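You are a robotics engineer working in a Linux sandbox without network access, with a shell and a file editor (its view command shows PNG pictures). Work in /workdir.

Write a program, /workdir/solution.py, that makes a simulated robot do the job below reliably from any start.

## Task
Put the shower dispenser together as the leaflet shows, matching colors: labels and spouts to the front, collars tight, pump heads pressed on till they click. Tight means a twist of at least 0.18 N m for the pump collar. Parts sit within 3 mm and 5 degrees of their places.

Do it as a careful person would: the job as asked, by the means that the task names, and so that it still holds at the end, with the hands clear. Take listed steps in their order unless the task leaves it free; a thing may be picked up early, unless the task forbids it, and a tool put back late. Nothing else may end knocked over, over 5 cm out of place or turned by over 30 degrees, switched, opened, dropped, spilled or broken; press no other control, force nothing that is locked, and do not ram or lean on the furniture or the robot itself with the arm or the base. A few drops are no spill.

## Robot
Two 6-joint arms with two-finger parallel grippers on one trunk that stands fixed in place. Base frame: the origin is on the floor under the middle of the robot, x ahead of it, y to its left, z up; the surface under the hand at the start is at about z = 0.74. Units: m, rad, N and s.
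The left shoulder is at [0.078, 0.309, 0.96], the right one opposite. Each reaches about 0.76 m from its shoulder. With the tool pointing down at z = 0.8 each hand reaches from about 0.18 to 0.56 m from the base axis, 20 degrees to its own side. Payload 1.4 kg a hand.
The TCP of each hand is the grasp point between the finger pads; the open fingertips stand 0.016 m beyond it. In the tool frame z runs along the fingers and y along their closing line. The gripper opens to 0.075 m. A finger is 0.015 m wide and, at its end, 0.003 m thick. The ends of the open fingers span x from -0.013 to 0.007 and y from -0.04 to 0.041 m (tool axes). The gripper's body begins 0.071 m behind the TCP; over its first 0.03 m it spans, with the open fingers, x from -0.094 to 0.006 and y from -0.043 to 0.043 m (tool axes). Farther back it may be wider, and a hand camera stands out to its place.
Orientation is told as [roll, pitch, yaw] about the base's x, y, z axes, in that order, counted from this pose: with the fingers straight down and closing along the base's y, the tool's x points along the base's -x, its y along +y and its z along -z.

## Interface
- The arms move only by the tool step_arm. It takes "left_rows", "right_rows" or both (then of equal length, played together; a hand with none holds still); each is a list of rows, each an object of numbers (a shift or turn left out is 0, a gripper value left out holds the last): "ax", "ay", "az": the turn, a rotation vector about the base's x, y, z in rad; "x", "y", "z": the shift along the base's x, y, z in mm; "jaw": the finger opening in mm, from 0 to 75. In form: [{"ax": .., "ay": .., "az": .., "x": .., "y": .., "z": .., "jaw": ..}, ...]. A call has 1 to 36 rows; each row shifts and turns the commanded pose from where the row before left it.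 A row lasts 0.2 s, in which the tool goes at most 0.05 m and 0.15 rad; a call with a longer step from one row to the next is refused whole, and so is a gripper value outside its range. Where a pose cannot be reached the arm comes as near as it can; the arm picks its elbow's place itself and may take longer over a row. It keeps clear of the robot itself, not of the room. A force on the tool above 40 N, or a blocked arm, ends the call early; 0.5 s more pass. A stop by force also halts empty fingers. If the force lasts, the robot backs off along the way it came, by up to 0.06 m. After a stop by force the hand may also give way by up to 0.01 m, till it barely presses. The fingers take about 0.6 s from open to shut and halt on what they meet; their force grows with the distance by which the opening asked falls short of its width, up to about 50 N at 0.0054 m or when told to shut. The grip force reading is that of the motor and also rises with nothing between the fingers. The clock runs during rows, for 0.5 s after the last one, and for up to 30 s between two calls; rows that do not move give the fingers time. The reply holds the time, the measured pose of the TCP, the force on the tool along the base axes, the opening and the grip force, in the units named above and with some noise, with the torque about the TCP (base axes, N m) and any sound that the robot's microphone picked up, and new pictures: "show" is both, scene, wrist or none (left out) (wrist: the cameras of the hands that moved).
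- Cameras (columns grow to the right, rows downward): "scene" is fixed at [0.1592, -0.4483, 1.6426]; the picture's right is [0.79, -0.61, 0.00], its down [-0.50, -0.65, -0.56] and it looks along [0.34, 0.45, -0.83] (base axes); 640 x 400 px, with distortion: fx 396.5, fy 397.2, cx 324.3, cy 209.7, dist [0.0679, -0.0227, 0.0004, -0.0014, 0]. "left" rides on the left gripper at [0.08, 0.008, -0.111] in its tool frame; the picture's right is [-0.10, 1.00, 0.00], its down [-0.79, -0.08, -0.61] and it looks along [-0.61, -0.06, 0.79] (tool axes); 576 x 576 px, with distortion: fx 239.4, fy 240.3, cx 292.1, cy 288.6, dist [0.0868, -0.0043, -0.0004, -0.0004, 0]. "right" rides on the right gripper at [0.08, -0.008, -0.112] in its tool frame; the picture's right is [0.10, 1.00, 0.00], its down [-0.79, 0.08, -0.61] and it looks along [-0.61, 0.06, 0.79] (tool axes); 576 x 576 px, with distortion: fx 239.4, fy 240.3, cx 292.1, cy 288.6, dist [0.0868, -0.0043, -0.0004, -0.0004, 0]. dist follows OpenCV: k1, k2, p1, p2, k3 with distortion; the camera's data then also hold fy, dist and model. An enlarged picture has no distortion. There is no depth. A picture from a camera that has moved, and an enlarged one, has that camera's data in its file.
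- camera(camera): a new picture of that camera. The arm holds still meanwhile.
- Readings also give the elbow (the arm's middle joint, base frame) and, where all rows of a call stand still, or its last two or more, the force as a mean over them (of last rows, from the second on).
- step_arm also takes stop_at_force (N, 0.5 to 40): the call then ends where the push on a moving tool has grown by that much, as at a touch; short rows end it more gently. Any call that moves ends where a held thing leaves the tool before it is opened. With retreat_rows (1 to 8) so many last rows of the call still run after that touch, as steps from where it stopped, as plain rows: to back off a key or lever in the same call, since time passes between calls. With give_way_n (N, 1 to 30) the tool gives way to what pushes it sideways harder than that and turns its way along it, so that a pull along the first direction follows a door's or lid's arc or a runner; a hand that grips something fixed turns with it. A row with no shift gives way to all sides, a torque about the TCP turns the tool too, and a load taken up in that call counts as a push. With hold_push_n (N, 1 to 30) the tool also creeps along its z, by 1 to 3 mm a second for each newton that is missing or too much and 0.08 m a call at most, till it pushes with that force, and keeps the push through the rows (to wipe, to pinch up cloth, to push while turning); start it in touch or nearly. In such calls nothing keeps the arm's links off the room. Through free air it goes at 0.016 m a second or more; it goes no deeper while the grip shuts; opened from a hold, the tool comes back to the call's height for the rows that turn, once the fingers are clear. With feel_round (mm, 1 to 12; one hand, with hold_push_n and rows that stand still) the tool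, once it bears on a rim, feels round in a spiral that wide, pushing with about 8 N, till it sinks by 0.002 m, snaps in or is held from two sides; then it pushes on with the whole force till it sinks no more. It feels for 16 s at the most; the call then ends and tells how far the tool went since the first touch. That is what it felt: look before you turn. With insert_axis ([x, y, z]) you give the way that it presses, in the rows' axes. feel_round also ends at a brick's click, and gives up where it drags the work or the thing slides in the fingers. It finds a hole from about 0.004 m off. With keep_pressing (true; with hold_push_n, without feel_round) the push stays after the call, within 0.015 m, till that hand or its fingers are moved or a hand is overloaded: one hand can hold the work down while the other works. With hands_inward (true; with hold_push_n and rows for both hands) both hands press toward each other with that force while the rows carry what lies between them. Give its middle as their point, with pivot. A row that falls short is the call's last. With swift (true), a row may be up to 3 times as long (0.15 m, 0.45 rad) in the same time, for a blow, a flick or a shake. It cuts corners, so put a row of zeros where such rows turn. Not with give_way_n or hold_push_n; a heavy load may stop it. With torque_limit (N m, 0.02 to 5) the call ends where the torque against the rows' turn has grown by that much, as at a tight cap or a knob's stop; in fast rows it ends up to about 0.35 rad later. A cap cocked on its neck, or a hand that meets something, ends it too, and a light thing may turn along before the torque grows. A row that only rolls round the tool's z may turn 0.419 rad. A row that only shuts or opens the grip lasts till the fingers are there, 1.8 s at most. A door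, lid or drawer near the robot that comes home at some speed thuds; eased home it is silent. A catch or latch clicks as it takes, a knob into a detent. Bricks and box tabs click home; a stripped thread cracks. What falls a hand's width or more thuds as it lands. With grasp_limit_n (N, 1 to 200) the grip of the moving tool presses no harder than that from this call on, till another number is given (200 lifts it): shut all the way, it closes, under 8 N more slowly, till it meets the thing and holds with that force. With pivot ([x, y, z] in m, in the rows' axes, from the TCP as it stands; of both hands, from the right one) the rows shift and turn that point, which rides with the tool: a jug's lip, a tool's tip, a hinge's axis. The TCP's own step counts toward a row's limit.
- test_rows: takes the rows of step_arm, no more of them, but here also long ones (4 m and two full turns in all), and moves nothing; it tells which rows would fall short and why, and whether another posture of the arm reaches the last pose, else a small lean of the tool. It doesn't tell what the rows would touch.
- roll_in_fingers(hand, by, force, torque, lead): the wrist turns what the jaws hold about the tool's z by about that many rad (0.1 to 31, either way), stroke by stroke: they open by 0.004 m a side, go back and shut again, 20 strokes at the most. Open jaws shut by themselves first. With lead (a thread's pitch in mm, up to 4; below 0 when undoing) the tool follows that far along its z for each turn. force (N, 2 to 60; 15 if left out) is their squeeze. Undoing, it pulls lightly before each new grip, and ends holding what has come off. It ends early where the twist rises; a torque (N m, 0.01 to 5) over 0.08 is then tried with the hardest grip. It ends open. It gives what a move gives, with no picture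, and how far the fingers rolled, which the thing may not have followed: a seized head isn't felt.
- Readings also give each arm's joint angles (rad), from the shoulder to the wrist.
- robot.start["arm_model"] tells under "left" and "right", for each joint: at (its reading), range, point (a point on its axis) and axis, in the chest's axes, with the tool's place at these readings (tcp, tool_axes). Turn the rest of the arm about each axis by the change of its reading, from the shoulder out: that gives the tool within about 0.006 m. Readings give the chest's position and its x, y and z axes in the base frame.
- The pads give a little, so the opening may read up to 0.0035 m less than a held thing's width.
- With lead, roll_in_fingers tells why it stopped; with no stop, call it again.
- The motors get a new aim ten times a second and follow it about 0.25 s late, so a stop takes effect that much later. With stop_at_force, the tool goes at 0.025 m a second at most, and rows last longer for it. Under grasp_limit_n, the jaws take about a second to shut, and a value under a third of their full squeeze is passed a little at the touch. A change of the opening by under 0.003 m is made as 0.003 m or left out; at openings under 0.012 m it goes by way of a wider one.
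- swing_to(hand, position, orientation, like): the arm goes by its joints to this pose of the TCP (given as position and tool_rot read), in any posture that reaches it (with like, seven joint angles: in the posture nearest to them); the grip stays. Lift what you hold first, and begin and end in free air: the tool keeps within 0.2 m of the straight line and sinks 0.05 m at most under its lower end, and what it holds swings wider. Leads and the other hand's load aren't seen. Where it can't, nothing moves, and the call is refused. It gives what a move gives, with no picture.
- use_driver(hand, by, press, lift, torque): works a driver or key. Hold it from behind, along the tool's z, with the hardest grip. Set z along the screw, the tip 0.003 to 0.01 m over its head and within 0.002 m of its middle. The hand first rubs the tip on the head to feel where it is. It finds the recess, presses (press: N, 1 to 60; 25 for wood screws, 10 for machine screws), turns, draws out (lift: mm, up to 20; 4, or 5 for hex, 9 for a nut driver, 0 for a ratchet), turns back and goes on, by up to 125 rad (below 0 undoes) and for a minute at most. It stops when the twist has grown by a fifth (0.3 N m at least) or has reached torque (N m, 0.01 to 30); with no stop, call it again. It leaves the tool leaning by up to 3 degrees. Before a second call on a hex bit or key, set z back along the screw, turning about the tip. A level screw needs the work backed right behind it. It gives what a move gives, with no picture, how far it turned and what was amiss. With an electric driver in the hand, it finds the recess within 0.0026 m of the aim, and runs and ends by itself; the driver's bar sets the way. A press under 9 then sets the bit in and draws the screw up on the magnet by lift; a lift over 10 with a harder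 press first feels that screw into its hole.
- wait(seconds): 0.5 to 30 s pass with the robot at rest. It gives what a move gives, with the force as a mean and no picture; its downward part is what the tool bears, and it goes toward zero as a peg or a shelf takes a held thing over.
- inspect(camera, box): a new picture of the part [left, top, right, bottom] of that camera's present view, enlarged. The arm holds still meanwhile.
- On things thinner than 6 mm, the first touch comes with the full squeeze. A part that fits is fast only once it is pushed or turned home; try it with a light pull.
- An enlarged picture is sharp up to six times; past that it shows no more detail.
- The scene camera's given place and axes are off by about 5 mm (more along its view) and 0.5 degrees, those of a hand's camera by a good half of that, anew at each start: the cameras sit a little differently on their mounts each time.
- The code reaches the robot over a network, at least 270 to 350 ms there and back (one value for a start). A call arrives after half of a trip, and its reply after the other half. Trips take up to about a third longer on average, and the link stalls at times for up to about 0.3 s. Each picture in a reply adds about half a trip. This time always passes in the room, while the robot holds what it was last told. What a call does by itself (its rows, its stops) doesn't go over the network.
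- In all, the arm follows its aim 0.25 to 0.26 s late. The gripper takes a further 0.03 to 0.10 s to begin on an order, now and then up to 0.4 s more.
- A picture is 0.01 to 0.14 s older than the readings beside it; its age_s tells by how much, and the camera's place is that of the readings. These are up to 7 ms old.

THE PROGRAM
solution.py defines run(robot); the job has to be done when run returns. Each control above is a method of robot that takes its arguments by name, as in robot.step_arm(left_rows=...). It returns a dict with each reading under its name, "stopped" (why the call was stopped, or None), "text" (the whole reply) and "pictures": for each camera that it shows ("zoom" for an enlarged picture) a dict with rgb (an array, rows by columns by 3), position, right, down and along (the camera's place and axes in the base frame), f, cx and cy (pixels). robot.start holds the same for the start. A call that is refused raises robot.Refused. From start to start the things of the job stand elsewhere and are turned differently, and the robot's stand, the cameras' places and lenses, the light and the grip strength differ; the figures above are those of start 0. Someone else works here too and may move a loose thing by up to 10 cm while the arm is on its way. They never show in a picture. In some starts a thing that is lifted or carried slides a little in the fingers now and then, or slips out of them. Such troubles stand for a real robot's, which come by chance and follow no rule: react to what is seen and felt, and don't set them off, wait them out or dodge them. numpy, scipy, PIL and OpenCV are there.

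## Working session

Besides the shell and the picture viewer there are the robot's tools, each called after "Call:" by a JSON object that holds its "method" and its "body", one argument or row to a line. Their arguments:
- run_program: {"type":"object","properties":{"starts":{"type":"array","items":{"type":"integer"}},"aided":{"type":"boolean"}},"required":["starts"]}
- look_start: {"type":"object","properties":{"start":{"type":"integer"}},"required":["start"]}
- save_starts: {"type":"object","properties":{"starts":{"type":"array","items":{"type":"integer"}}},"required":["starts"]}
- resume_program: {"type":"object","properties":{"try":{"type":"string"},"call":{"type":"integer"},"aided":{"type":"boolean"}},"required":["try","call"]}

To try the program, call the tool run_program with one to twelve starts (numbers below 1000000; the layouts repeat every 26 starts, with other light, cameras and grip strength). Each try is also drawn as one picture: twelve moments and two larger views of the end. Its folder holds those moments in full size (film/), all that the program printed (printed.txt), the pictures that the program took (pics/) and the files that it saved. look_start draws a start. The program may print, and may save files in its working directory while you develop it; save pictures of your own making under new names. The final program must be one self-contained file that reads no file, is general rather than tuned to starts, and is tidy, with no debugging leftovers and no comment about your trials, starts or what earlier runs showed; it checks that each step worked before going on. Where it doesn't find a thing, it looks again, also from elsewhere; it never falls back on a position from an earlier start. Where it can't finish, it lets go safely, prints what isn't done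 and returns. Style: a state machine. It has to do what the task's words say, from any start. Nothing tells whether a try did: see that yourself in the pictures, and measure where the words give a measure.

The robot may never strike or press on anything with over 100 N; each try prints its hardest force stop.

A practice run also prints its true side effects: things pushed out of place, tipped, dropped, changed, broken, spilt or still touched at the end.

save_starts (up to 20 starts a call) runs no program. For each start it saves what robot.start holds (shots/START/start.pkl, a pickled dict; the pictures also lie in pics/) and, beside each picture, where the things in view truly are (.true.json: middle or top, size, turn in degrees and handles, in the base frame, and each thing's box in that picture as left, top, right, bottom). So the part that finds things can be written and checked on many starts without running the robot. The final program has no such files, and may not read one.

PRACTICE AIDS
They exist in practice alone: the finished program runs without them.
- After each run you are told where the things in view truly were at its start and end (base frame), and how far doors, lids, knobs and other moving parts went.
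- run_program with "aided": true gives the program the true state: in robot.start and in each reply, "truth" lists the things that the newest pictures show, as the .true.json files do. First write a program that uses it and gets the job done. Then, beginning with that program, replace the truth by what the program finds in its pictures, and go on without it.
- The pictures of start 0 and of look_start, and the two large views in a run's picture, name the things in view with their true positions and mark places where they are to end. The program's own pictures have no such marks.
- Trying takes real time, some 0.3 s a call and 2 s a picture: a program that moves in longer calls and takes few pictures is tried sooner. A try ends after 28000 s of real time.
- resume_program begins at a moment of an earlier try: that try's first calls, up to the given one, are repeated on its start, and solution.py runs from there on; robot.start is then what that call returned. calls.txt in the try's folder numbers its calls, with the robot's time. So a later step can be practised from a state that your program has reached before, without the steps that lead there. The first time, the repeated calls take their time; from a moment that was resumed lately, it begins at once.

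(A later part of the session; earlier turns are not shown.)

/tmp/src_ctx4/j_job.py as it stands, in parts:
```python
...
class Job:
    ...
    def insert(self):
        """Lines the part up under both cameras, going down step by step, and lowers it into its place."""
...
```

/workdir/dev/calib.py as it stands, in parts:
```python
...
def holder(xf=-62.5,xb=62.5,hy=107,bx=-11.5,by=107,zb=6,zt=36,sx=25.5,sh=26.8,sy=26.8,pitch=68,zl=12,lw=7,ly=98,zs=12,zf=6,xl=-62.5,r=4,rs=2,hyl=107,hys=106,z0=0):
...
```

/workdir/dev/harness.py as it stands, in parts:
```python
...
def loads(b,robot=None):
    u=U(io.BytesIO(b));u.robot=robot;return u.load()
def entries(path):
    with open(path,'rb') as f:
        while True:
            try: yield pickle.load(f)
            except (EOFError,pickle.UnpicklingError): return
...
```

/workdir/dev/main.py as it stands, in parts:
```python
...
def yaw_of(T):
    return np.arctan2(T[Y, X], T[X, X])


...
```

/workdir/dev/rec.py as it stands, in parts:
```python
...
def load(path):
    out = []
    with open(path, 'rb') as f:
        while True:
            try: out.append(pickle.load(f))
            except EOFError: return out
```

View /workdir/runs/018_start33/film.png

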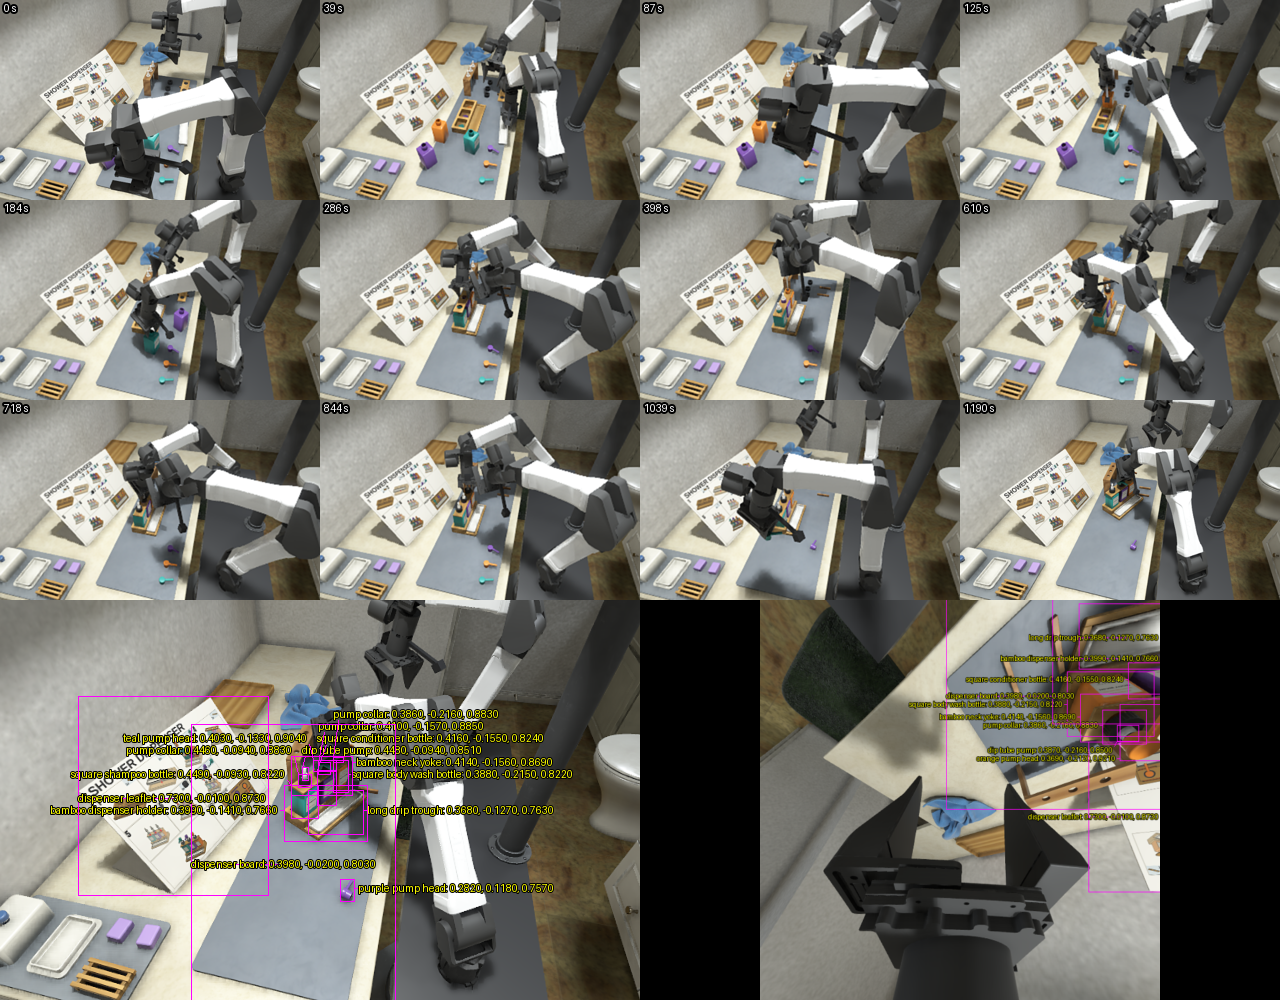

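```bash
cd /workdir; awk '$1>=534 && $1<=616' runs/018_start33/log.txt | grep -v nudge | cut -c1-130 | awk '!/see/ || /head|holder|bottle/' | head -150
```

```text
534 886    see 534 orange head 0.58/384 d=0.9 0.7deg
534 886 == carry orange head right lean 28 head 40  cpu 65
536 898 == align orange head right lean 28 head 43  cpu 65
536 898   miss 1.7 h 25.3 [0.62 1.55]
538 898    see 537 orange bottle 0.34/60 d=3.1 0.3deg
538 898    see 537 orange head 0.54/348 d=0.1 0.5deg
538 898    see 538 orange bottle 0.00/0 d=0.0 0.0deg
538 898    see 538 orange head 0.65/254 d=2.8 0.1deg
538 898    doubt
538 898    see 537 orange head 0.54/348 d=0.2 1.1deg
538 898    see 538 orange head 0.69/232 d=4.2 0.5deg
538 898    see 537 orange bottle 0.93/24 d=1.2 5.4deg
538 898    see 538 orange bottle 0.00/0 d=0.0 0.0deg
538 898   miss 2.1 h 26.2 [-2.09  0.22]
541 901    see 540 orange bottle 0.84/32 d=0.5 0.1deg
541 901    see 540 orange head 0.52/344 d=0.6 0.4deg
541 901    see 541 orange bottle 0.68/25 d=1.6 0.5deg
541 901    see 541 orange head 0.66/256 d=0.4 0.2deg
541 901   miss 0.6 h 16.1 [-0.46  0.23]
541 901 == enter orange head right lean 27 head 45  cpu 66
542 904   miss 2.7 h 10.3 [2.58 0.79]
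543 906   miss 3.4 h 9.1 [3.21 0.97]
545 906    see 544 orange bottle 0.76/36 d=1.7 0.2deg
545 906    see 544 orange head 0.55/337 d=0.2 0.1deg
545 906    see 545 orange bottle 0.03/33 d=0.2 0.0deg
545 906    see 545 orange head 0.37/251 d=0.6 0.1deg
545 906    doubt
545 906    see 544 orange head 0.56/337 d=0.7 0.2deg
545 906    see 545 orange head 0.68/247 d=1.7 0.5deg
545 906    see 544 orange bottle 0.74/44 d=0.7 2.6deg
545 906    see 545 orange bottle 0.67/34 d=0.8 0.1deg
545 906   miss 0.5 h 8.8 [0.47 0.26]
546 909 == align orange head right lean 28 head 44  cpu 67
546 909   miss 1.7 h 9.7 [ 1.21 -1.18]
548 909    see 547 orange bottle 0.74/37 d=0.8 0.1deg
548 909    see 547 orange head 0.57/342 d=0.5 0.2deg
548 909    see 548 orange bottle 0.70/31 d=0.3 0.0deg
548 909    see 548 orange head 0.65/255 d=0.8 0.2deg
548 909    doubt
548 909    see 547 orange head 0.58/340 d=0.6 0.4deg
548 909    see 548 orange head 0.69/245 d=2.4 0.7deg
548 909    see 547 orange bottle 0.74/38 d=0.3 2.0deg
548 909    see 548 orange bottle 0.67/34 d=1.7 0.6deg
548 909   miss 0.4 h 9.2 [0.38 0.17]
548 909 == enter orange head right lean 28 head 44  cpu 68
549 912   miss 2.3 h 8.6 [0.08 2.29]
550 914   miss 3.3 h 8.4 [1.96 2.71]
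552 914    see 551 orange bottle 0.73/35 d=1.7 0.3deg
552 914    see 551 orange head 0.57/344 d=0.0 0.1deg
552 914    see 552 orange bottle 0.07/39 d=0.5 0.1deg
552 914    see 552 orange head 0.13/259 d=1.7 0.3deg
552 914    doubt
552 914    see 551 orange head 0.57/343 d=0.4 0.4deg
552 914    see 552 orange head 0.70/234 d=3.0 1.0deg
552 914    see 552 orange bottle 0.61/40 d=0.7 1.7deg
552 914    see 551 orange bottle 0.74/38 d=0.2 0.1deg
552 914   miss 0.6 h 9.1 [0.49 0.28]
553 916 == align orange head right lean 28 head 44  cpu 68
553 916   miss 1.4 h 16.0 [-1.15  0.85]
555 916    see 554 orange bottle 0.69/30 d=2.4 0.3deg
555 916    see 554 orange head 0.53/345 d=0.5 0.2deg
555 916    see 555 orange bottle 0.09/30 d=1.0 0.2deg
555 916    see 555 orange head 0.33/264 d=2.4 0.2deg
555 916    doubt
555 916    see 554 orange head 0.54/346 d=0.4 0.3deg
555 916    see 555 orange head 0.71/225 d=4.5 0.9deg
555 916    see 554 orange bottle 0.89/26 d=0.3 0.6deg
555 916    see 555 orange bottle 0.69/18 d=4.6 2.2deg
555 916   miss 4.2 h 15.3 [3.76 1.78]
558 920    see 557 orange bottle 0.85/34 d=0.4 0.0deg
558 920    see 557 orange head 0.54/350 d=0.4 0.2deg
558 920    see 558 orange bottle 0.74/22 d=2.0 0.3deg
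558 920    see 558 orange head 0.67/258 d=0.5 0.2deg
558 920    doubt
558 920    see 557 orange head 0.55/347 d=0.5 0.2deg
558 920    see 558 orange head 0.72/232 d=3.9 0.6deg
558 920    see 557 orange bottle 0.88/32 d=0.2 0.4deg
558 920    see 558 orange bottle 0.71/23 d=3.9 2.3deg
558 920   miss 1.7 h 15.5 [-1.49 -0.82]
559 922   miss 2.6 h 12.3 [1.84 1.85]
562 924    see 561 orange bottle 0.80/37 d=0.7 0.1deg
562 924    see 561 orange head 0.53/347 d=0.5 0.2deg
562 924    see 562 orange bottle 0.75/28 d=0.4 0.1deg
562 924    see 562 orange head 0.63/257 d=1.0 0.4deg
562 924    doubt
562 924    see 561 orange head 0.54/345 d=0.5 0.7deg
562 924    see 562 orange head 0.69/246 d=2.7 1.4deg
562 924    see 561 orange bottle 0.84/35 d=0.2 0.2deg
562 924    see 562 orange bottle 0.70/31 d=1.9 0.7deg
562 924   miss 0.4 h 11.5 [0.3  0.24]
562 924 == enter orange head right lean 26 head 44  cpu 70
563 928   miss 3.3 h 9.7 [ 3.26 -0.14]
564 929   miss 4.6 h 6.5 [3.26 3.2 ]
566 929    see 565 orange bottle 0.88/36 d=2.0 0.3deg
566 929    see 565 orange head 0.55/341 d=0.1 0.1deg
566 929    see 566 orange bottle 0.01/36 d=0.1 0.0deg
566 929    see 566 orange head 0.12/252 d=0.2 0.0deg
566 929    doubt
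566 929    see 565 orange head 0.56/340 d=0.2 0.4deg
566 929    see 566 orange head 0.68/245 d=3.3 0.9deg
566 929    see 565 orange bottle 0.75/45 d=0.6 2.6deg
566 929    see 566 orange bottle 0.67/37 d=0.2 0.1deg
566 929   miss 0.7 h 6.7 [0.55 0.13]
566 929 == lower orange head right lean 27 head 43  cpu 71
566 929 == press orange head right lean 27 head 43  cpu 71
567 932   miss 1.5 h 5.2 [-0.04 -1.5 ]
568 933   miss 2.4 h 3.3 [ 0.03 -2.4 ]
572 933    see 571 orange bottle 0.66/56 d=3.3 0.2deg
572 933    see 571 orange head 0.53/330 d=0.7 0.5deg
572 933    see 572 orange bottle 0.63/43 d=1.4 0.2deg
572 933    see 572 orange head 0.63/257 d=1.9 0.7deg
572 933    doubt
572 933    see 571 orange head 0.53/332 d=1.1 0.5deg
572 933    see 572 orange head 0.69/240 d=4.2 0.8deg
572 933    see 571 orange bottle 0.80/47 d=0.4 2.9deg
572 933    see 572 orange bottle 0.67/38 d=0.7 0.2deg
572 933   miss 0.6 h 0.1 [0.28 0.04]
575 933    see 574 orange bottle 0.78/47 d=0.9 0.1deg
575 933    see 574 orange head 0.50/339 d=0.9 0.3deg
575 933    see 575 orange bottle 0.73/39 d=0.6 0.2deg
575 933    see 575 orange head 0.66/257 d=1.4 0.4deg
575 933    doubt
575 933    see 574 orange head 0.52/338 d=1.6 0.5deg
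575 933    see 575 orange head 0.68/232 d=4.6 1.2deg
575 933    see 574 orange bottle 0.81/43 d=0.5 1.4deg
575 933    see 575 orange bottle 0.74/39 d=0.9 0.3deg
575 933   miss 0.4 h 0.3 [0.23 0.09]
578 933    see 577 orange bottle 0.79/46 d=0.2 0.0deg
578 933    see 577 orange head 0.50/337 d=1.2 0.3deg
578 933    see 578 orange bottle 0.74/39 d=0.6 0.2deg
578 933    see 578 orange head 0.65/258 d=1.2 0.4deg
578 933    doubt
578 933    see 577 orange head 0.52/335 d=1.9 0.7deg
578 933    see 578 orange head 0.68/248 d=4.1 1.2deg
578 933    see 577 orange bottle 0.80/43 d=0.8 2.1deg
578 933    see 578 orange bottle 0.74/38 d=1.0 0.6deg
578 933   miss 0.5 h 0.3 [0.32 0.11]
581 933    see 580 orange bottle 0.73/47 d=0.5 0.1deg
581 933    see 580 orange head 0.47/338 d=1.0 0.3deg
581 933    see 581 orange bottle 0.74/39 d=0.2 0.1deg
581 933    see 581 orange head 0.66/255 d=1.5 0.4deg
581 933    doubt
581 933    see 580 orange head 0.51/332 d=2.1 0.6deg
581 933    see 581 orange head 0.67/243 d=4.7 1.2deg
581 933    see 580 orange bottle 0.78/45 d=0.8 1.4deg
581 933    see 581 orange bottle 0.75/38 d=1.2 0.7deg
581 933 == release orange head right lean 28 head 43  cpu 74
581 933   miss 0.5 h 0.3 [0.35 0.09]
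583 948 == verify orange head right lean 27 head 43  cpu 74
585 948    see 584 orange bottle 0.79/51 d=2.2 0.4deg
```

```bash
cd /workdir; cat > dev/tr.py <<'EOF'
"""truth and readings over calls: tr.py RUN a b key..."""
import sys,pickle,numpy as np
run,a,b=sys.argv[1],int(sys.argv[2]),int(sys.argv[3]);keys=sys.argv[4:]
last={}
with open(f'/workdir/runs/{run}/rec.pkl','rb') as f:
    while True:
        try: n,name,kw,r,_=pickle.load(f)
        except Exception: break
        if n>b: break
        if n<a: continue
        h='left' if 'left_rows' in kw or kw.get('hand')=='left' or kw.get('camera')=='left' else 'right'
        s=f'{n} {name[:4]} {h[0]}'
        if h+'_position' in r:
            s+=' t%.0f n%d p%s F%s Tz%.2f w%.1f g%.0f'%(r['time_s'],len(kw.get(h+'_rows',[])),np.round(np.array(r[h+'_position'])*1e3).astype(int).tolist(),np.round(r[h+'_contact_force']).astype(int).tolist(),r[h+'_torque'][2],r[h+'_gripper_width']*1e3,r[h+'_grasp_force'])
            if kw.get('hold_push_n'): s+=' push%g'%kw['hold_push_n']
            if r.get('heard'): s+=' HEARD '+str(r['heard'])
            if r['stopped']: s+=' STOP '+r['stopped'][:70]
        seen={}
        for t in r.get('truth',[]):
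            if any(k in t['name'] for k in keys):
                i=seen[t['name']]=seen.get(t['name'],-1)+1;v=(tuple(int(round(x*1e3)) for x in t['centre']),t['yaw'],t['tilt'])
                if last.get((t['name'],i))!=v: s+=' | %s %s y%.0f t%.0f'%(t['name'].split()[-2][:6] if 'bottle' in t['name'] else t['name'].split()[0][:4]+t['name'].split()[-1][:3],*v)
                last[t['name'],i]=v
        print(s)
EOF
python3 dev/tr.py 018_start33 560 616 head holder
```

```text
560 step r t924 n4 p[465, -93, 940] F[-1, 0, 0] Tz-0.01 w23.1 g58 | tealhea (282, 296, 759) y-75 t0 | purphea (282, 151, 759) y-110 t0 | oranhea (449, -89, 932) y-88 t2 | bambhol (442, -20, 766) y-90 t0
561 insp r
562 insp l
563 step r t928 n4 p[468, -92, 938] F[-5, -2, 2] Tz-0.05 w23.1 g57 | oranhea (451, -88, 930) y-88 t2
564 step r t929 n4 p[468, -91, 934] F[2, 1, 5] Tz-0.04 w23.1 g58 | oranhea (452, -87, 927) y-87 t2
565 insp r
566 insp l
567 step r t932 n1 p[468, -93, 933] F[4, 1, 9] Tz-0.07 w23.1 g57 push5 | oranhea (451, -88, 926) y-86 t0
568 step r t933 n1 p[468, -94, 931] F[-1, 0, 14] Tz-0.04 w23.1 g57 push9 | oranhea (451, -89, 925) y-86 t1
569 step r t934 n1 p[467, -92, 926] F[-3, -3, 15] Tz0.04 w23.1 g57 push12 HEARD snap | oranhea (451, -88, 920) y-86 t1
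570 swin r t935 n0 p[468, -92, 928] F[-5, -2, -1] Tz-0.01 w23.1 g58 | oranhea (452, -89, 920) y-86 t1 | bambhol (442, -19, 766) y-90 t0
571 insp r
572 insp l
573 step r t938 n1 p[469, -94, 928] F[-8, -1, -3] Tz-0.11 w23.1 g57 | oranhea (452, -89, 920) y-85 t1
574 insp r
575 insp l
576 step r t941 n2 p[469, -94, 928] F[4, 3, 3] Tz-0.09 w23.1 g58 | oranhea (452, -90, 920) y-84 t1
577 insp r
578 insp l
579 step r t944 n2 p[469, -95, 928] F[1, 1, 1] Tz-0.07 w23.1 g57 | oranhea (452, -90, 921) y-83 t1
580 insp r
581 insp l
582 step r t946 n1 p[469, -95, 928] F[2, 1, 1] Tz-0.05 w32.9 g0 | oranhea (451, -90, 920) y-83 t1
583 step r t948 n3 p[467, -94, 952] F[-3, -1, -2] Tz-0.01 w32.9 g0
584 insp r
585 insp l
586 step r t952 n6 p[377, -152, 1107] F[-1, 0, -4] Tz0.06 w74.9 g0
587 insp r
588 step l t955 n5 p[402, 152, 1121] F[1, 0, 0] Tz0.07 w74.5 g0
589 step l t958 n13 p[254, 373, 1061] F[2, 1, 3] Tz-0.01 w74.5 g0
590 step r t962 n13 p[286, 166, 800] F[1, 1, 0] Tz0.03 w49.0 g0
591 insp r
592 step r t964 n6 p[302, 137, 778] F[1, 0, 2] Tz-0.01 w43.0 g0 | purphea (288, 125, 769) y-133 t84
593 insp r | purphea (287, 124, 768) y-133 t85
594 step r t967 n3 p[300, 134, 768] F[-3, -2, 3] Tz-0.01 w43.0 g0 | purphea (279, 119, 757) y8 t84
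595 step r t968 n2 p[303, 139, 768] F[0, 2, -1] Tz-0.02 w43.0 g0 | purphea (280, 116, 757) y18 t84
596 step r t970 n4 p[301, 136, 770] F[1, 1, -1] Tz0.00 w43.0 g0
597 step r t971 n3 p[302, 138, 775] F[1, 2, -1] Tz0.01 w43.0 g0
598 step r t972 n1 p[303, 138, 776] F[1, 0, -1] Tz0.00 w17.1 g0 | purphea (281, 118, 757) y37 t81
599 step r t974 n2 p[302, 138, 775] F[2, 2, 0] Tz0.00 w17.1 g0 | purphea (282, 118, 757) y38 t81
600 step r t975 n1 p[302, 138, 775] F[0, 0, 0] Tz-0.01 w35.0 g0 | purphea (282, 118, 757) y46 t84
601 step r t977 n4 p[301, 135, 809] F[0, 0, -1] Tz0.00 w35.0 g0
602 step r t980 n11 p[363, -90, 1076] F[3, 2, 2] Tz-0.07 w74.9 g0
603 step l t983 n9 p[293, 302, 806] F[0, 0, 2] Tz0.06 w48.6 g0
604 insp l
605 step l t985 n4 p[296, 300, 780] F[0, -1, 3] Tz0.01 w42.7 g0
606 insp l
607 step l t987 n4 p[296, 301, 775] F[-2, -1, 1] Tz0.03 w42.7 g0
608 step l t989 n1 p[297, 301, 775] F[-2, 0, 2] Tz0.02 w23.1 g58 | tealhea (281, 295, 760) y-74 t1
609 step l t991 n4 p[293, 301, 825] F[1, -1, -2] Tz-0.01 w23.1 g58 | tealhea (277, 295, 809) y-74 t1
610 insp l
611 step l t996 n20 p[464, 3, 963] F[2, -3, 2] Tz-0.01 w23.1 g58 | tealhea (448, 9, 946) y-94 t1
612 insp l
613 insp r | tealhea (448, 9, 945) y-94 t1
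614 step r t1000 n6 p[316, -119, 978] F[2, 0, 1] Tz0.08 w74.9 g0
615 insp r
616 step r t1004 n9 p[269, -374, 1059] F[2, 1, -1] Tz-0.08 w74.9 g0
```

```bash
cd /workdir; cat ov.py; awk '$1>=585 && $1<=616' runs/018_start33/log.txt | cut -c1-160 | head -70; ls runs/018_start33/film
```

```text
"""python3 ov.py RUN n1 n2 ... : pictures of these calls with the matched outlines (green = prior, red = match)"""
from dev.dbg import *
from harness import entries
run=sys.argv[1];args=sys.argv[2:];opt={a[0]:float(a[2:]) for a in args if '=' in a};ns=[int(a) for a in args if '=' not in a]
W=World(pickle.load(open('shots/0/start.pkl','rb')));S={t.name:t.shape for t in W.things}
ov={}
for e in entries(f'runs/{run}/ov.pkl'): ov.setdefault(e[0],[]).append(e)
ims={}
for n,name,kw,r,tag in entries(f'runs/{run}/rec.pkl'):
    if n in ns and r['pictures']:
        p=Picture(list(rec.unpack(r)['pictures'].values())[0],None);im=np.uint8(255*(p.rgb/255)**.8).copy();txt=f'{n} {kw.get("camera","")[:1]}'
        for _,name,T,sup,poses,hands in ov.get(n,[]):
            bl=np.vstack([apply(P,S[k].triangles) for k,P in poses.items() if k!=name]+[apply(P,hand_shape(round(w/MM)).triangles) for P,w in hands])
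            for TT,col in ([(poses[name],(0,255,0))] if opt.get('p') else [])+[(T,(255,0,0) if 'orange' not in name else (0,60,255))]:
                X_,_,_=outline(p,S[name],TT,bl,most=130)
                for q in p.project(apply(TT,X_)): cv2.circle(im,(int(q[0]*16),int(q[1]*16)),14,col,-1,cv2.LINE_AA,4)
            txt+=' %s%.2f'%(name.split()[-1][:2] if name[-1].isalpha() else name[:2],sup)
        cv2.putText(im,txt,(4,22),0,.7,(0,0,0),4);cv2.putText(im,txt,(4,22),0,.7,(255,255,0),2);ims[n]=im
save([ims[n] for n in ns if n in ims],cols=int(opt.get('c',3)),scale=opt.get('s',.75))
585 948    see 584 orange bottle 0.79/51 d=2.2 0.4deg
585 948    see 584 pump 3 0.91/52 d=0.3 0.2deg
585 948    see 584 collar 2 0.25/283 d=0.8 0.1deg
585 948    see 584 orange head 0.63/372 d=1.9 1.4deg
585 948    see 585 orange bottle 0.69/40 d=0.2 0.1deg
585 948    see 585 pump 3 0.87/66 d=1.2 0.4deg
585 948    see 585 collar 2 0.42/337 d=1.0 0.2deg
585 948    see 585 orange head 0.64/315 d=1.4 1.3deg
585 948    doubt
585 948    see 584 orange head 0.64/374 d=3.3 1.2deg
585 948    see 585 collar 2 0.63/351 d=5.7 0.3deg
585 948    see 585 orange head 0.65/321 d=4.0 1.1deg
585 948    see 584 collar 2 0.60/316 d=3.8 0.4deg
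585 948    see 585 pump 3 0.63/79 d=1.1 0.7deg
585 948    see 584 pump 3 0.68/60 d=1.5 0.2deg
585 948    see 584 orange bottle 0.22/57 d=1.0 0.4deg
585 948    see 585 orange bottle 0.72/40 d=3.2 0.6deg
587 948    see 587 holder 0.00/0 d=0.0 0.0deg
587 948    see 587 orange bottle 0.68/70 d=3.2 0.2deg
587 948    see 587 pump 3 0.73/17 d=3.0 1.0deg
587 948    see 587 orange head 0.52/315 d=7.8 2.0deg
587 948 TROUBLE the orange head is not in its place
587 948 == recover orange head right lean 29 head 41  cpu 75
587 948 == choose orange head right lean 29 head 41  cpu 75
587 948 == approach purple head right lean 29 head 41  cpu 75
591 948    see 591 purple head 0.64/376 d=8.8 1.3deg
591 948 == grasp purple head right lean 19 head 32  cpu 75
593 948    see 593 purple head 0.05/459 d=0.9 0.1deg
593 948    doubt
593 948    see 593 purple head 0.05/478 d=11.0 1.3deg
594 967   nudge [ 0.    0.49  0.   -0.67  0.    0.  ] err [-0.    0.82 -0.17  0.64 -0.    0.  ] lead [-0.11  0.63  0.2  -1.51  0.35 -0.16]
596 970   nudge [ 0.   -0.73  0.    0.74  0.    0.  ] err [-0.03  0.38  0.1   0.11  0.01  0.  ] lead [-0.21 -1.53 -0.19  0.4   0.34 -0.07]
597 971   nudge [ 0.   -0.52  0.    0.    0.   -0.34] err [-0.01 -0.11 -0.04  0.05  0.39  0.29] lead [-0.1  -1.41 -0.05  0.15 -0.22 -0.87]
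597 971   settle 4 calls [-1.06  0.33  1.6 ]
598 972 TROUBLE the fingers closed to 17 mm on the purple head
598 972 == recover purple head right lean 18 head 29  cpu 75
601 977 == choose purple head right lean 17 head 29  cpu 75
601 977 == approach teal head left lean 12 head 2  cpu 75
604 977    see 604 teal head 0.68/383 d=2.1 0.4deg
604 977 == grasp teal head left lean 18 head -24  cpu 76
606 977    see 606 teal head 0.76/468 d=1.6 0.2deg
607 987   nudge [ 0.27  1.7   0.   -1.61  0.    0.37] err [-0.13 -0.24  0.17  0.04 -0.03  0.07] lead [ 0.07  1.51 -0.1  -1.38 -0.26  0.58]
607 987   settle 1 calls [-0.93 -0.66  0.62]
610 987    see 610 teal head 0.66/385 d=0.4 0.7deg
610 987 == carry teal head left lean 18 head -25  cpu 76
611 996 == align teal head left lean 20 head -44  cpu 76
611 996   miss 1.7 h 26.3 [ 0.96 -1.42]
613 996    see 612 teal bottle 0.01/60 d=3.5 0.4deg
613 996    see 612 pump 1 0.14/178 d=3.0 0.3deg
613 996    see 612 collar 1 0.06/303 d=2.9 0.3deg
613 996    see 612 teal head 0.62/347 d=0.2 0.4deg
613 996    see 613 teal bottle 0.04/205 d=11.1 1.0deg
613 996    see 613 pump 1 0.11/276 d=4.1 0.5deg
613 996    see 613 collar 1 0.14/268 d=0.9 0.1deg
613 996    see 613 teal head 0.76/234 d=0.7 0.6deg
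613 996    doubt
613 996    see 612 teal head 0.63/348 d=0.2 0.7deg
613 996    see 612 collar 1 0.06/326 d=6.7 1.2deg
613 996    see 613 pump 1 0.16/196 d=2.3 0.3deg
613 996    see 613 collar 1 0.16/272 d=1.4 0.2deg
613 996    see 613 teal head 0.80/232 d=1.1 0.9deg
613 996    see 613 teal bottle 0.04/61 d=5.8 0.5deg
613 996    see 612 pump 1 0.12/270 d=4.4 0.7deg
613 996    see 612 teal bottle 0.01/142 d=7.7 1.4deg
613 996 TROUBLE the teal bottle is not where it was
613 996 == recover teal head left lean 20 head -44  cpu 77
613 996 == choose teal head left lean 20 head -44  cpu 77
615 996    see 615 holder 0.09/533 d=3.7 0.3deg
615 996    doubt
615 996    see 615 holder 0.22/532 d=10.7 4.2deg
00_0s.png
01_39s.png
02_87s.png
03_125s.png
04_184s.png
05_286s.png
06_398s.png
07_610s.png
08_718s.png
09_844s.png
10_1039s.png
11_1190s.png
```

```bash
cd /workdir; python3 ov.py 018_start33 584 585 587 591 593 604 612 613 s=.55
```

```text
(no output)
```

View /workdir/v/a.png

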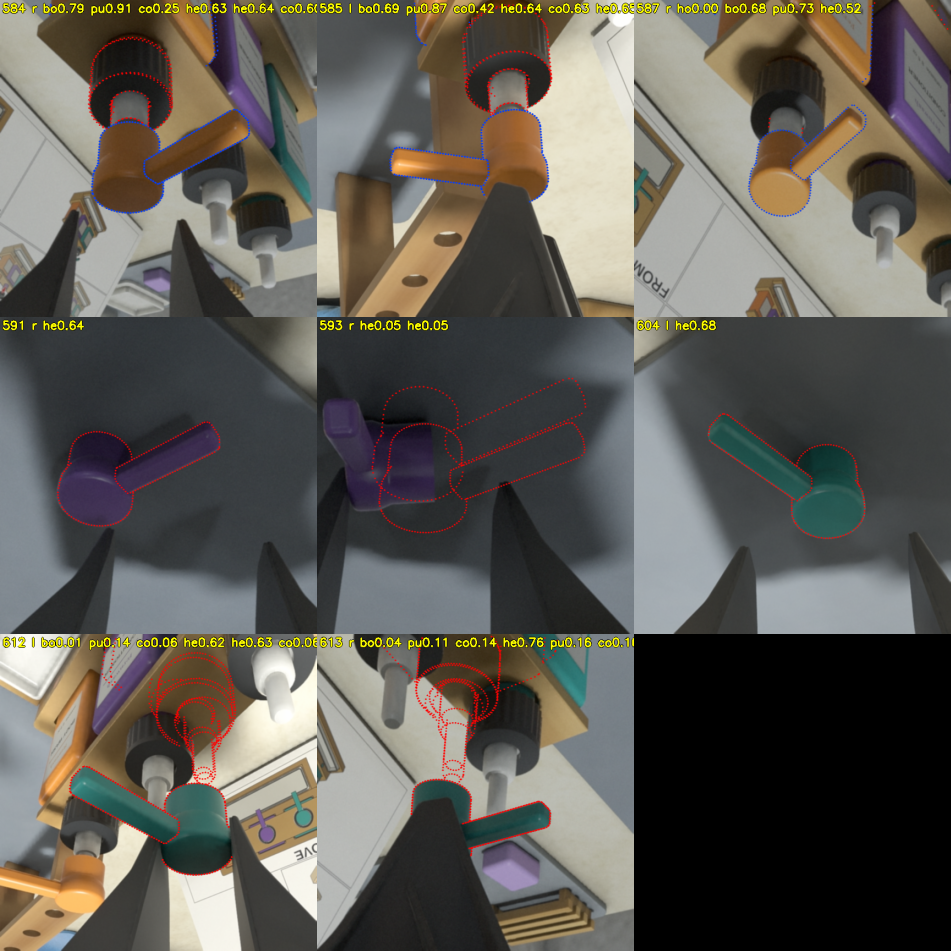

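```bash
cd /workdir; cat > dev/est.py <<'EOF'
"""estimates at checkpoints: est.py RUN a b"""
import sys;sys.path.insert(0,'/workdir/dev')
from harness import *
np.set_printoptions(precision=1,suppress=True,linewidth=250)
run,a,b=sys.argv[1],int(sys.argv[2]),int(sys.argv[3]);only=sys.argv[4:]
for n,name,blob in entries(f'/workdir/runs/{run}/ck.pkl'):
    if a<=n<=b and (not only or name in only):
        j=loads(blob);w=j.world;H=w.holder.pose;c=w.belief.cov
        print(n,name[:7].ljust(7),'H',H[:3,3]*1e3,'%.1f'%np.degrees(yaw_of(H)),'sd%.1f'%(np.sqrt(c[w.holder.slot,w.holder.slot][1,1])*1e3),*[('%s o%s p%s'%(x.name[0],np.degrees(x.offset.value),np.degrees(x.posture.value))) for x in w.arms])
EOF
python3 dev/est.py 018_start33 0 530 approach reach; python3 dev/est.py 018_start33 530 612
```

```text
18 approac H [443.1 -20.6 747.9] 0.0 sd6.0 l o[-0.   0.1  0.2  1.8 -0.1  1.7] p[ 0. -0.  0.  0.  0.  0.] r o[ 0.3  0.3  0.  -2.5 -0.2  1.7] p[ 0.   0.  -0.1 -0.1  0.1  0. ]
58 approac H [444.2 -18.3 747.9] 0.3 sd5.9 l o[ 0.1  0.1  0.1  2.1 -0.   1.6] p[ 0.   0.1 -0.1  0.1 -0.  -0. ] r o[ 0.2  0.3  0.2 -3.   0.2  2.3] p[ 0.1 -0.2  0.1  0.2  0.   0.2]
90 approac H [444.8 -19.  747.9] 0.1 sd6.0 l o[ 0.1  0.1  0.2  2.1 -0.1  1.7] p[ 0.   0.   0.1 -0.2 -0.2  0.1] r o[ 0.2  0.4  0.2 -3.1  0.2  2.2] p[-0.  -0.1 -0.2  0.3 -0.1 -0.2]
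111 approac H [443.2 -18.1 748. ] 0.4 sd5.9 l o[ 0.1  0.   0.1  2.1 -0.1  1.6] p[ 0. -0.  0.  0. -0. -0.] r o[ 0.2  0.3  0.4 -3.1  0.2  2.1] p[-0. -0.  0.  0. -0. -0.]
147 approac H [442.6 -15.6 748. ] 0.3 sd5.8 l o[ 0.1  0.   0.1  2.3 -0.1  1.7] p[-0.   0.1 -0.   0.3  0.2  0.2] r o[ 0.2  0.3  0.3 -3.1  0.2  2.1] p[ 0.  -0.1  0.1 -0.1 -0.1  0. ]
175 approac H [441.5 -20.8 747.9] -0.1 sd5.9 l o[ 0.1  0.   0.1  2.3 -0.1  1.7] p[-0.2 -0.2  0.3  0.  -0.2  0.1] r o[ 0.2  0.3  0.4 -3.   0.2  2.2] p[-0.1 -0.1 -0.2  0.8 -0.1 -0.3]
205 approac H [442.2 -11.3 748. ] 0.6 sd5.6 l o[ 0.3  0.1  0.2  2.3 -0.2  1.6] p[ 0.  -0.3  0.   0.6  0.1  0.3] r o[ 0.3  0.3  0.4 -3.1  0.3  2.2] p[ 0.4 -0.  -0.  -0.3 -0.1 -0.4]
226 approac H [441.9 -12.8 748. ] 0.2 sd5.3 l o[ 0.3  0.   0.2  2.2 -0.1  1.6] p[ 0.   0.  -0.   0.3  0.1  0.1] r o[ 0.3  0.3  0.4 -3.2  0.3  2.2] p[-0.   0.   0.  -0.  -0.1  0. ]
247 approac H [442.4 -13.2 748. ] 0.5 sd5.3 l o[ 0.3  0.1  0.2  2.2 -0.1  1.6] p[-0.   0.  -0.   0.3  0.1  0.1] r o[ 0.3  0.3  0.3 -3.2  0.3  2.3] p[ 0.1  0.   0.  -0.   0.3 -0. ]
270 approac H [442.  -13.6 748. ] 1.0 sd5.2 l o[ 0.3  0.1  0.2  2.2 -0.1  1.6] p[ 0.   0.1 -0.   0.1  0.   0.1] r o[ 0.3  0.3  0.4 -3.2  0.4  2.3] p[ 0.   0.1  0.1 -0.1  0.1 -0. ]
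298 approac H [446.5 -16.8 748. ] -0.1 sd3.0 l o[ 0.2  0.1  0.2  2.2 -0.1  1.6] p[-0.2  0.4 -0.2  0.1 -0.3 -0.3] r o[ 0.2  0.3  0.3 -3.1  0.3  2.3] p[ 0.2 -0.2 -0.1  0.6 -0.3  0.5]
336 approac H [435.9  -8.4 748. ] 2.3 sd3.6 l o[ 0.1  0.1  0.2  2.1 -0.   1.7] p[-0.6 -2.   0.8  1.5  1.   1. ] r o[ 0.2  0.3  0.3 -3.1  0.4  2.3] p[ 0.9 -0.3  0.   0.9  1.   1.9]
365 reach   H [443.2 -11.3 748. ] -0.7 sd3.4 l o[ 0.1  0.1  0.2  2.1 -0.   1.8] p[-0.6 -0.6  0.2  0.6  0.7  0.9] r o[ 0.2  0.4  0.2 -3.   0.3  2.3] p[ 0.2 -0.3  0.1  0.7  0.6  0.8]
420 reach   H [448.5 -18.  748. ] -2.2 sd2.9 l o[ 0.1  0.1  0.2  2.  -0.1  1.8] p[ 0.1  0.1 -0.1 -0.7 -0.3  0.2] r o[ 0.2  0.4  0.2 -3.   0.3  2.3] p[ 0.2  0.2 -0.4  0.3 -0.4  0.2]
472 reach   H [439.8  -9.4 748. ] 0.8 sd2.2 l o[ 0.3  0.1  0.1  2.2 -0.1  1.8] p[ 0.2 -1.3  0.   1.7 -0.5  0.2] r o[ 0.4  0.4  0.1 -2.9  0.3  2.4] p[ 0.2 -0.2 -0.   0.9  0.5  0.5]
523 approac H [439.7 -12.9 748. ] 2.9 sd2.3 l o[ 0.3  0.1  0.1  2.2 -0.1  1.9] p[ 0.1 -0.9  0.8  0.1 -0.1  0.2] r o[ 0.4  0.3  0.1 -2.9  0.3  2.4] p[ 0.1 -0.1 -0.   0.1  0.1 -0. ]
534 carry   H [439.7 -12.8 748. ] 2.9 sd2.3 l o[ 0.3  0.1  0.1  2.2 -0.1  1.9] p[ 0.  -0.1  0.1  0.  -0.   0. ] r o[ 0.4  0.3  0.1 -2.9  0.3  2.4] p[ 0.  -0.1 -0.   0.   0.1 -0. ]
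536 align   H [439.7 -12.8 748. ] 2.9 sd2.7 l o[ 0.3  0.1  0.1  2.2 -0.1  1.9] p[ 0. -0.  0.  0. -0.  0.] r o[ 0.4  0.3  0.1 -2.9  0.3  2.4] p[ 0. -0. -0.  0.  0. -0.]
541 enter   H [440.4  -9.7 747.9] 0.0 sd2.0 l o[ 0.3  0.1  0.1  2.2 -0.1  1.9] p[ 0.1 -0.4 -0.2  1.2 -0.4 -0. ] r o[ 0.4  0.3  0.1 -2.9  0.3  2.4] p[ 0.3 -0.3  0.2  0.8  0.3  0.9]
546 align   H [446.7  -7.5 747.9] 0.4 sd2.5 l o[ 0.2  0.1  0.1  2.2 -0.1  1.9] p[ 0.  -0.3  0.   0.6  0.1 -0.7] r o[ 0.4  0.3  0.1 -2.9  0.3  2.4] p[ 0.2 -0.2  0.3 -0.3  0.3  1.1]
548 enter   H [447.5  -9.1 747.9] 0.2 sd2.7 l o[ 0.2  0.1  0.1  2.2 -0.1  1.9] p[ 0.1 -0.3  0.2  0.4 -0.2 -0.8] r o[ 0.4  0.3  0.1 -2.9  0.3  2.4] p[ 0.2 -0.2  0.4 -0.4  0.2  1.4]
553 align   H [453.   -8.  747.9] 0.5 sd3.0 l o[ 0.2  0.1  0.1  2.2 -0.1  1.9] p[ 0.1 -0.3  0.7 -0.5  0.2 -1.3] r o[ 0.3  0.3  0.1 -2.9  0.3  2.4] p[ 0.  -0.2  0.4 -1.1 -0.2  1.5]
562 enter   H [436.9 -18.9 747.9] -0.0 sd2.8 l o[ 0.2  0.1  0.1  2.2 -0.1  1.9] p[-0.1  0.6 -0.6  0.4 -1.4  0. ] r o[ 0.3  0.3  0.1 -2.9  0.3  2.4] p[-0.4 -1.   1.   1.3  0.2  1.6]
566 lower   H [446.7 -21.7 747.9] -1.1 sd2.8 l o[ 0.   0.1  0.1  2.2 -0.1  1.9] p[-0.8  1.7 -1.1 -0.5 -0.8 -0.7] r o[ 0.1  0.3  0.2 -2.9  0.3  2.4] p[-1.2 -1.2  1.7 -0.2 -0.3  1.5]
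566 press   H [446.7 -21.7 747.9] -1.1 sd2.8 l o[ 0.   0.1  0.1  2.2 -0.1  1.9] p[-0.8  1.7 -1.1 -0.5 -0.8 -0.7] r o[ 0.1  0.3  0.2 -2.9  0.3  2.4] p[-1.2 -1.2  1.7 -0.2 -0.3  1.5]
581 release H [438.6 -53.3 747.9] -4.4 sd2.7 l o[-0.1  0.1  0.   2.3 -0.   1.9] p[-2.8  4.9 -5.   0.3 -2.4 -1.8] r o[ 0.   0.3  0.2 -3.   0.3  2.4] p[-3.8 -5.5  7.9 -1.4 -1.   0.9]
583 verify  H [438.6 -53.3 747.9] -4.4 sd2.7 l o[-0.1  0.1  0.   2.3 -0.   1.9] p[-2.8  4.9 -5.   0.3 -2.4 -1.8] r o[ 0.   0.3  0.2 -3.   0.3  2.4] p[-3.8 -5.4  7.7 -1.4 -0.9  0.8]
587 recover H [437.6 -52.3 748. ] -4.7 sd2.5 l o[-0.1  0.1  0.   2.3 -0.   1.8] p[-2.6  4.5 -4.4  0.1 -2.8 -2.1] r o[ 0.   0.3  0.2 -3.   0.2  2.4] p[-2.4 -4.   5.7 -1.  -1.3 -0.2]
587 choose  H [437.6 -52.3 748. ] -4.7 sd2.5 l o[-0.1  0.1  0.   2.3 -0.   1.8] p[-2.6  4.5 -4.4  0.1 -2.8 -2.1] r o[ 0.   0.3  0.2 -3.   0.2  2.4] p[-2.4 -4.   5.7 -1.  -1.3 -0.2]
587 approac H [437.6 -52.3 748. ] -4.7 sd2.5 l o[-0.1  0.1  0.   2.3 -0.   1.8] p[-2.6  4.5 -4.4  0.1 -2.8 -2.1] r o[ 0.   0.3  0.2 -3.   0.2  2.4] p[-2.4 -4.   5.7 -1.  -1.3 -0.2]
591 grasp   H [437.5 -50.9 747.9] -4.8 sd2.5 l o[-0.1  0.1  0.   2.3 -0.   1.8] p[-0.7  1.1 -1.1  0.1 -0.7 -0.6] r o[-0.   0.3  0.1 -3.   0.3  2.4] p[-0.6 -1.1  1.7 -0.7 -0.1 -0.2]
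598 recover H [437.5 -50.9 747.9] -4.8 sd2.5 l o[-0.1  0.1  0.   2.3 -0.   1.8] p[-0.7  1.1 -1.1  0.1 -0.7 -0.6] r o[-0.   0.3  0.1 -3.   0.3  2.4] p[-0.6 -1.1  1.7 -0.7 -0.1 -0.2]
601 choose  H [437.5 -50.9 747.9] -4.8 sd2.5 l o[-0.1  0.1  0.   2.3 -0.   1.8] p[-0.7  1.1 -1.1  0.1 -0.7 -0.6] r o[-0.   0.3  0.1 -3.   0.3  2.4] p[-0.6 -1.1  1.6 -0.7 -0.1 -0.1]
601 approac H [437.5 -50.9 747.9] -4.8 sd2.5 l o[-0.1  0.1  0.   2.3 -0.   1.8] p[-0.7  1.1 -1.1  0.1 -0.7 -0.6] r o[-0.   0.3  0.1 -3.   0.3  2.4] p[-0.6 -1.1  1.6 -0.7 -0.1 -0.1]
604 grasp   H [437.5 -50.9 747.9] -4.8 sd2.5 l o[-0.1  0.1  0.   2.3 -0.   1.8] p[-0.1  0.1 -0.1  0.1  0.  -0.1] r o[-0.   0.3  0.1 -3.   0.3  2.4] p[-0.1 -0.2  0.3 -0.1 -0.  -0. ]
610 carry   H [437.5 -50.8 747.9] -4.8 sd2.5 l o[-0.1  0.1  0.2  2.2  0.   1.8] p[-0.1  0.1 -0.1  0.1  0.  -0. ] r o[-0.   0.3  0.1 -3.   0.3  2.4] p[-0.1 -0.2  0.3 -0.1 -0.  -0. ]
611 align   H [437.5 -50.8 747.9] -4.8 sd2.9 l o[-0.1  0.1  0.2  2.2  0.   1.8] p[-0.  0. -0.  0.  0. -0.] r o[-0.   0.3  0.1 -3.   0.3  2.4] p[-0.1 -0.2  0.3 -0.1 -0.  -0. ]
```

```bash
cd /workdir; grep -E "==|TROUBLE|DONE|search" runs/018_start26/log.txt | sed -n '20,200p' | cut -c1-150 | awk '{ if ($3=="==" && ($4=="align"||$4=="enter"||$4=="lower"||$4=="verify")) next; print}'; python3 dev/tr.py 018_start26 44 72 "body wash" holder
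```

```text
43 62 == release trough right lean 29 head 90  cpu 9
47 65 DONE trough [-1.4 -0.7 -0. ] [0.1 0.3 0.3] ([0.558, -0.021, 0.763], 90.0, 0)
47 65 == choose trough right lean 29 head 90  cpu 9
47 65 == approach holder right lean 29 head 90 STAGE cpu 9
49 65 == grasp holder right lean 36 head -0 STAGE cpu 9
53 76 == slide holder right lean 36 head -1 STAGE cpu 9
55 79 == release holder right lean 37 head -1 STAGE cpu 9
58 82 DONE holder [ 6.2 -1.3  2. ] [ 0.3 -0.1 -1.4] ([0.559, -0.024, 0.766], -91.0, 0)
58 82 == choose holder right lean 36 head -2 STAGE cpu 9
58 82 == approach orange bottle left lean 61 head -50  cpu 9
61 82 == grasp orange bottle left lean 75 head 48  cpu 10
68 97 == carry orange bottle left lean 75 head 49  cpu 10
69 103 TROUBLE the left arm was stopped: stopped in row 6 (left hand): the held thing left the tool; the commanded pose is now the measured one
69 103 == recover orange bottle left lean 75 head 46  cpu 10
71 105 == choose orange bottle left lean 75 head 46  cpu 10
74 105    search orange bottle True [0.77 0.24 0.76]
74 105 == choose orange bottle left lean 28 head -10  cpu 11
74 105 == approach purple bottle left lean 28 head -10  cpu 11
77 105 == grasp purple bottle left lean 52 head -88  cpu 11
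82 105 == carry purple bottle left lean 52 head -88  cpu 11
90 137 == release purple bottle left lean 53 head 5  cpu 13
94 140 DONE purple bottle [ 0.5 -0.7 -1.1] [0.  0.1 0.1] ([0.585, -0.026, 0.82], -91.0, 0)
94 140 == choose purple bottle left lean 52 head 5  cpu 13
94 140 == approach teal bottle left lean 52 head 5  cpu 13
98 140 == grasp teal bottle left lean 38 head 71  cpu 14
104 156 == carry teal bottle left lean 37 head 71  cpu 14
116 180 == release teal bottle left lean 38 head -61  cpu 16
120 182 DONE teal bottle [ 0.2 -0.2 -1.1] [0.3 0.1 0.5] ([0.587, 0.042, 0.82], -91.0, 0)
120 182 == choose teal bottle left lean 38 head -61  cpu 16
120 182 TROUBLE no grip reaches the orange bottle
120 182 == recover orange bottle  cpu 16
121 185 == choose orange bottle  cpu 16
121 185 TROUBLE no grip reaches the orange bottle
121 185 == recover orange bottle  cpu 16
121 185 == choose orange bottle  cpu 16
121 185 TROUBLE no grip reaches the orange bottle
121 185 == recover orange bottle  cpu 16
121 185 == choose orange bottle  cpu 16
121 185 TROUBLE no grip reaches the orange bottle
121 185 == recover orange bottle  cpu 16
121 185 == choose orange bottle  cpu 16
121 185 TROUBLE no grip reaches the orange bottle
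44 step r t63 n1 p[538, -15, 786] F[-4, -2, 0] Tz0.00 w11.7 g0 | wash (664, 173, 812) y139 t0 | bambhol (593, -20, 766) y-90 t0
45 step r t65 n3 p[534, -17, 806] F[-3, -1, -2] Tz0.01 w11.7 g0
46 insp r
47 insp l
48 step r t70 n17 p[616, -46, 826] F[-7, -3, 0] Tz-0.02 w38.8 g0
49 insp r
50 step r t72 n4 p[616, -47, 792] F[4, 3, 1] Tz0.01 w32.8 g0
51 insp r
52 step r t74 n3 p[618, -46, 793] F[-1, -2, 0] Tz0.01 w32.8 g0
53 step r t76 n1 p[618, -46, 793] F[-6, -3, 0] Tz0.16 w14.3 g43 | bambhol (592, -20, 766) y-90 t0
54 step r t78 n8 p[582, -48, 795] F[7, 4, -2] Tz-0.03 w14.3 g43 | bambhol (559, -24, 766) y-91 t0
55 step r t79 n1 p[582, -49, 794] F[2, 0, -2] Tz-0.02 w14.3 g43
56 step r t80 n1 p[582, -49, 794] F[2, 0, -1] Tz0.05 w24.3 g0
57 step r t82 n3 p[580, -51, 820] F[-1, -1, -2] Tz-0.04 w24.3 g0
58 insp r
59 step r t85 n10 p[486, -189, 1001] F[1, 2, 0] Tz-0.07 w75.0 g0
60 step l t90 n19 p[663, 167, 910] F[2, -1, 2] Tz0.01 w47.9 g0
61 insp l
62 step l t92 n4 p[659, 168, 874] F[-2, 0, 1] Tz-0.01 w42.0 g0
63 insp l
64 step l t95 n5 p[659, 166, 872] F[0, -1, 0] Tz0.04 w42.0 g0
65 step l t97 n6 p[660, 167, 873] F[0, 0, 0] Tz-0.02 w42.0 g0
66 step l t98 n1 p[661, 168, 874] F[4, -5, 2] Tz-0.06 w22.4 g49 | wash (664, 173, 813) y139 t0
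67 step l t100 n4 p[659, 169, 918] F[-2, 2, -2] Tz0.02 w22.4 g49 | wash (662, 174, 856) y139 t1
68 insp l
69 step l t103 n28 p[659, 165, 1038] F[-1, 0, 0] Tz-0.02 w15.6 g0 STOP stopped in row 6 (left hand): the held thing left the tool; the comman | wash (770, 235, 768) y116 t91
70 step l t104 n1 p[659, 164, 1038] F[-2, 1, -1] Tz-0.02 w15.6 g0 | wash (772, 235, 766) y70 t90
71 step l t105 n1 p[659, 164, 1038] F[-1, 1, 0] Tz0.01 w32.6 g0
72 swin l t106 n0 p[658, 164, 1044] F[-4, 4, -2] Tz0.02 w32.6 g0
```

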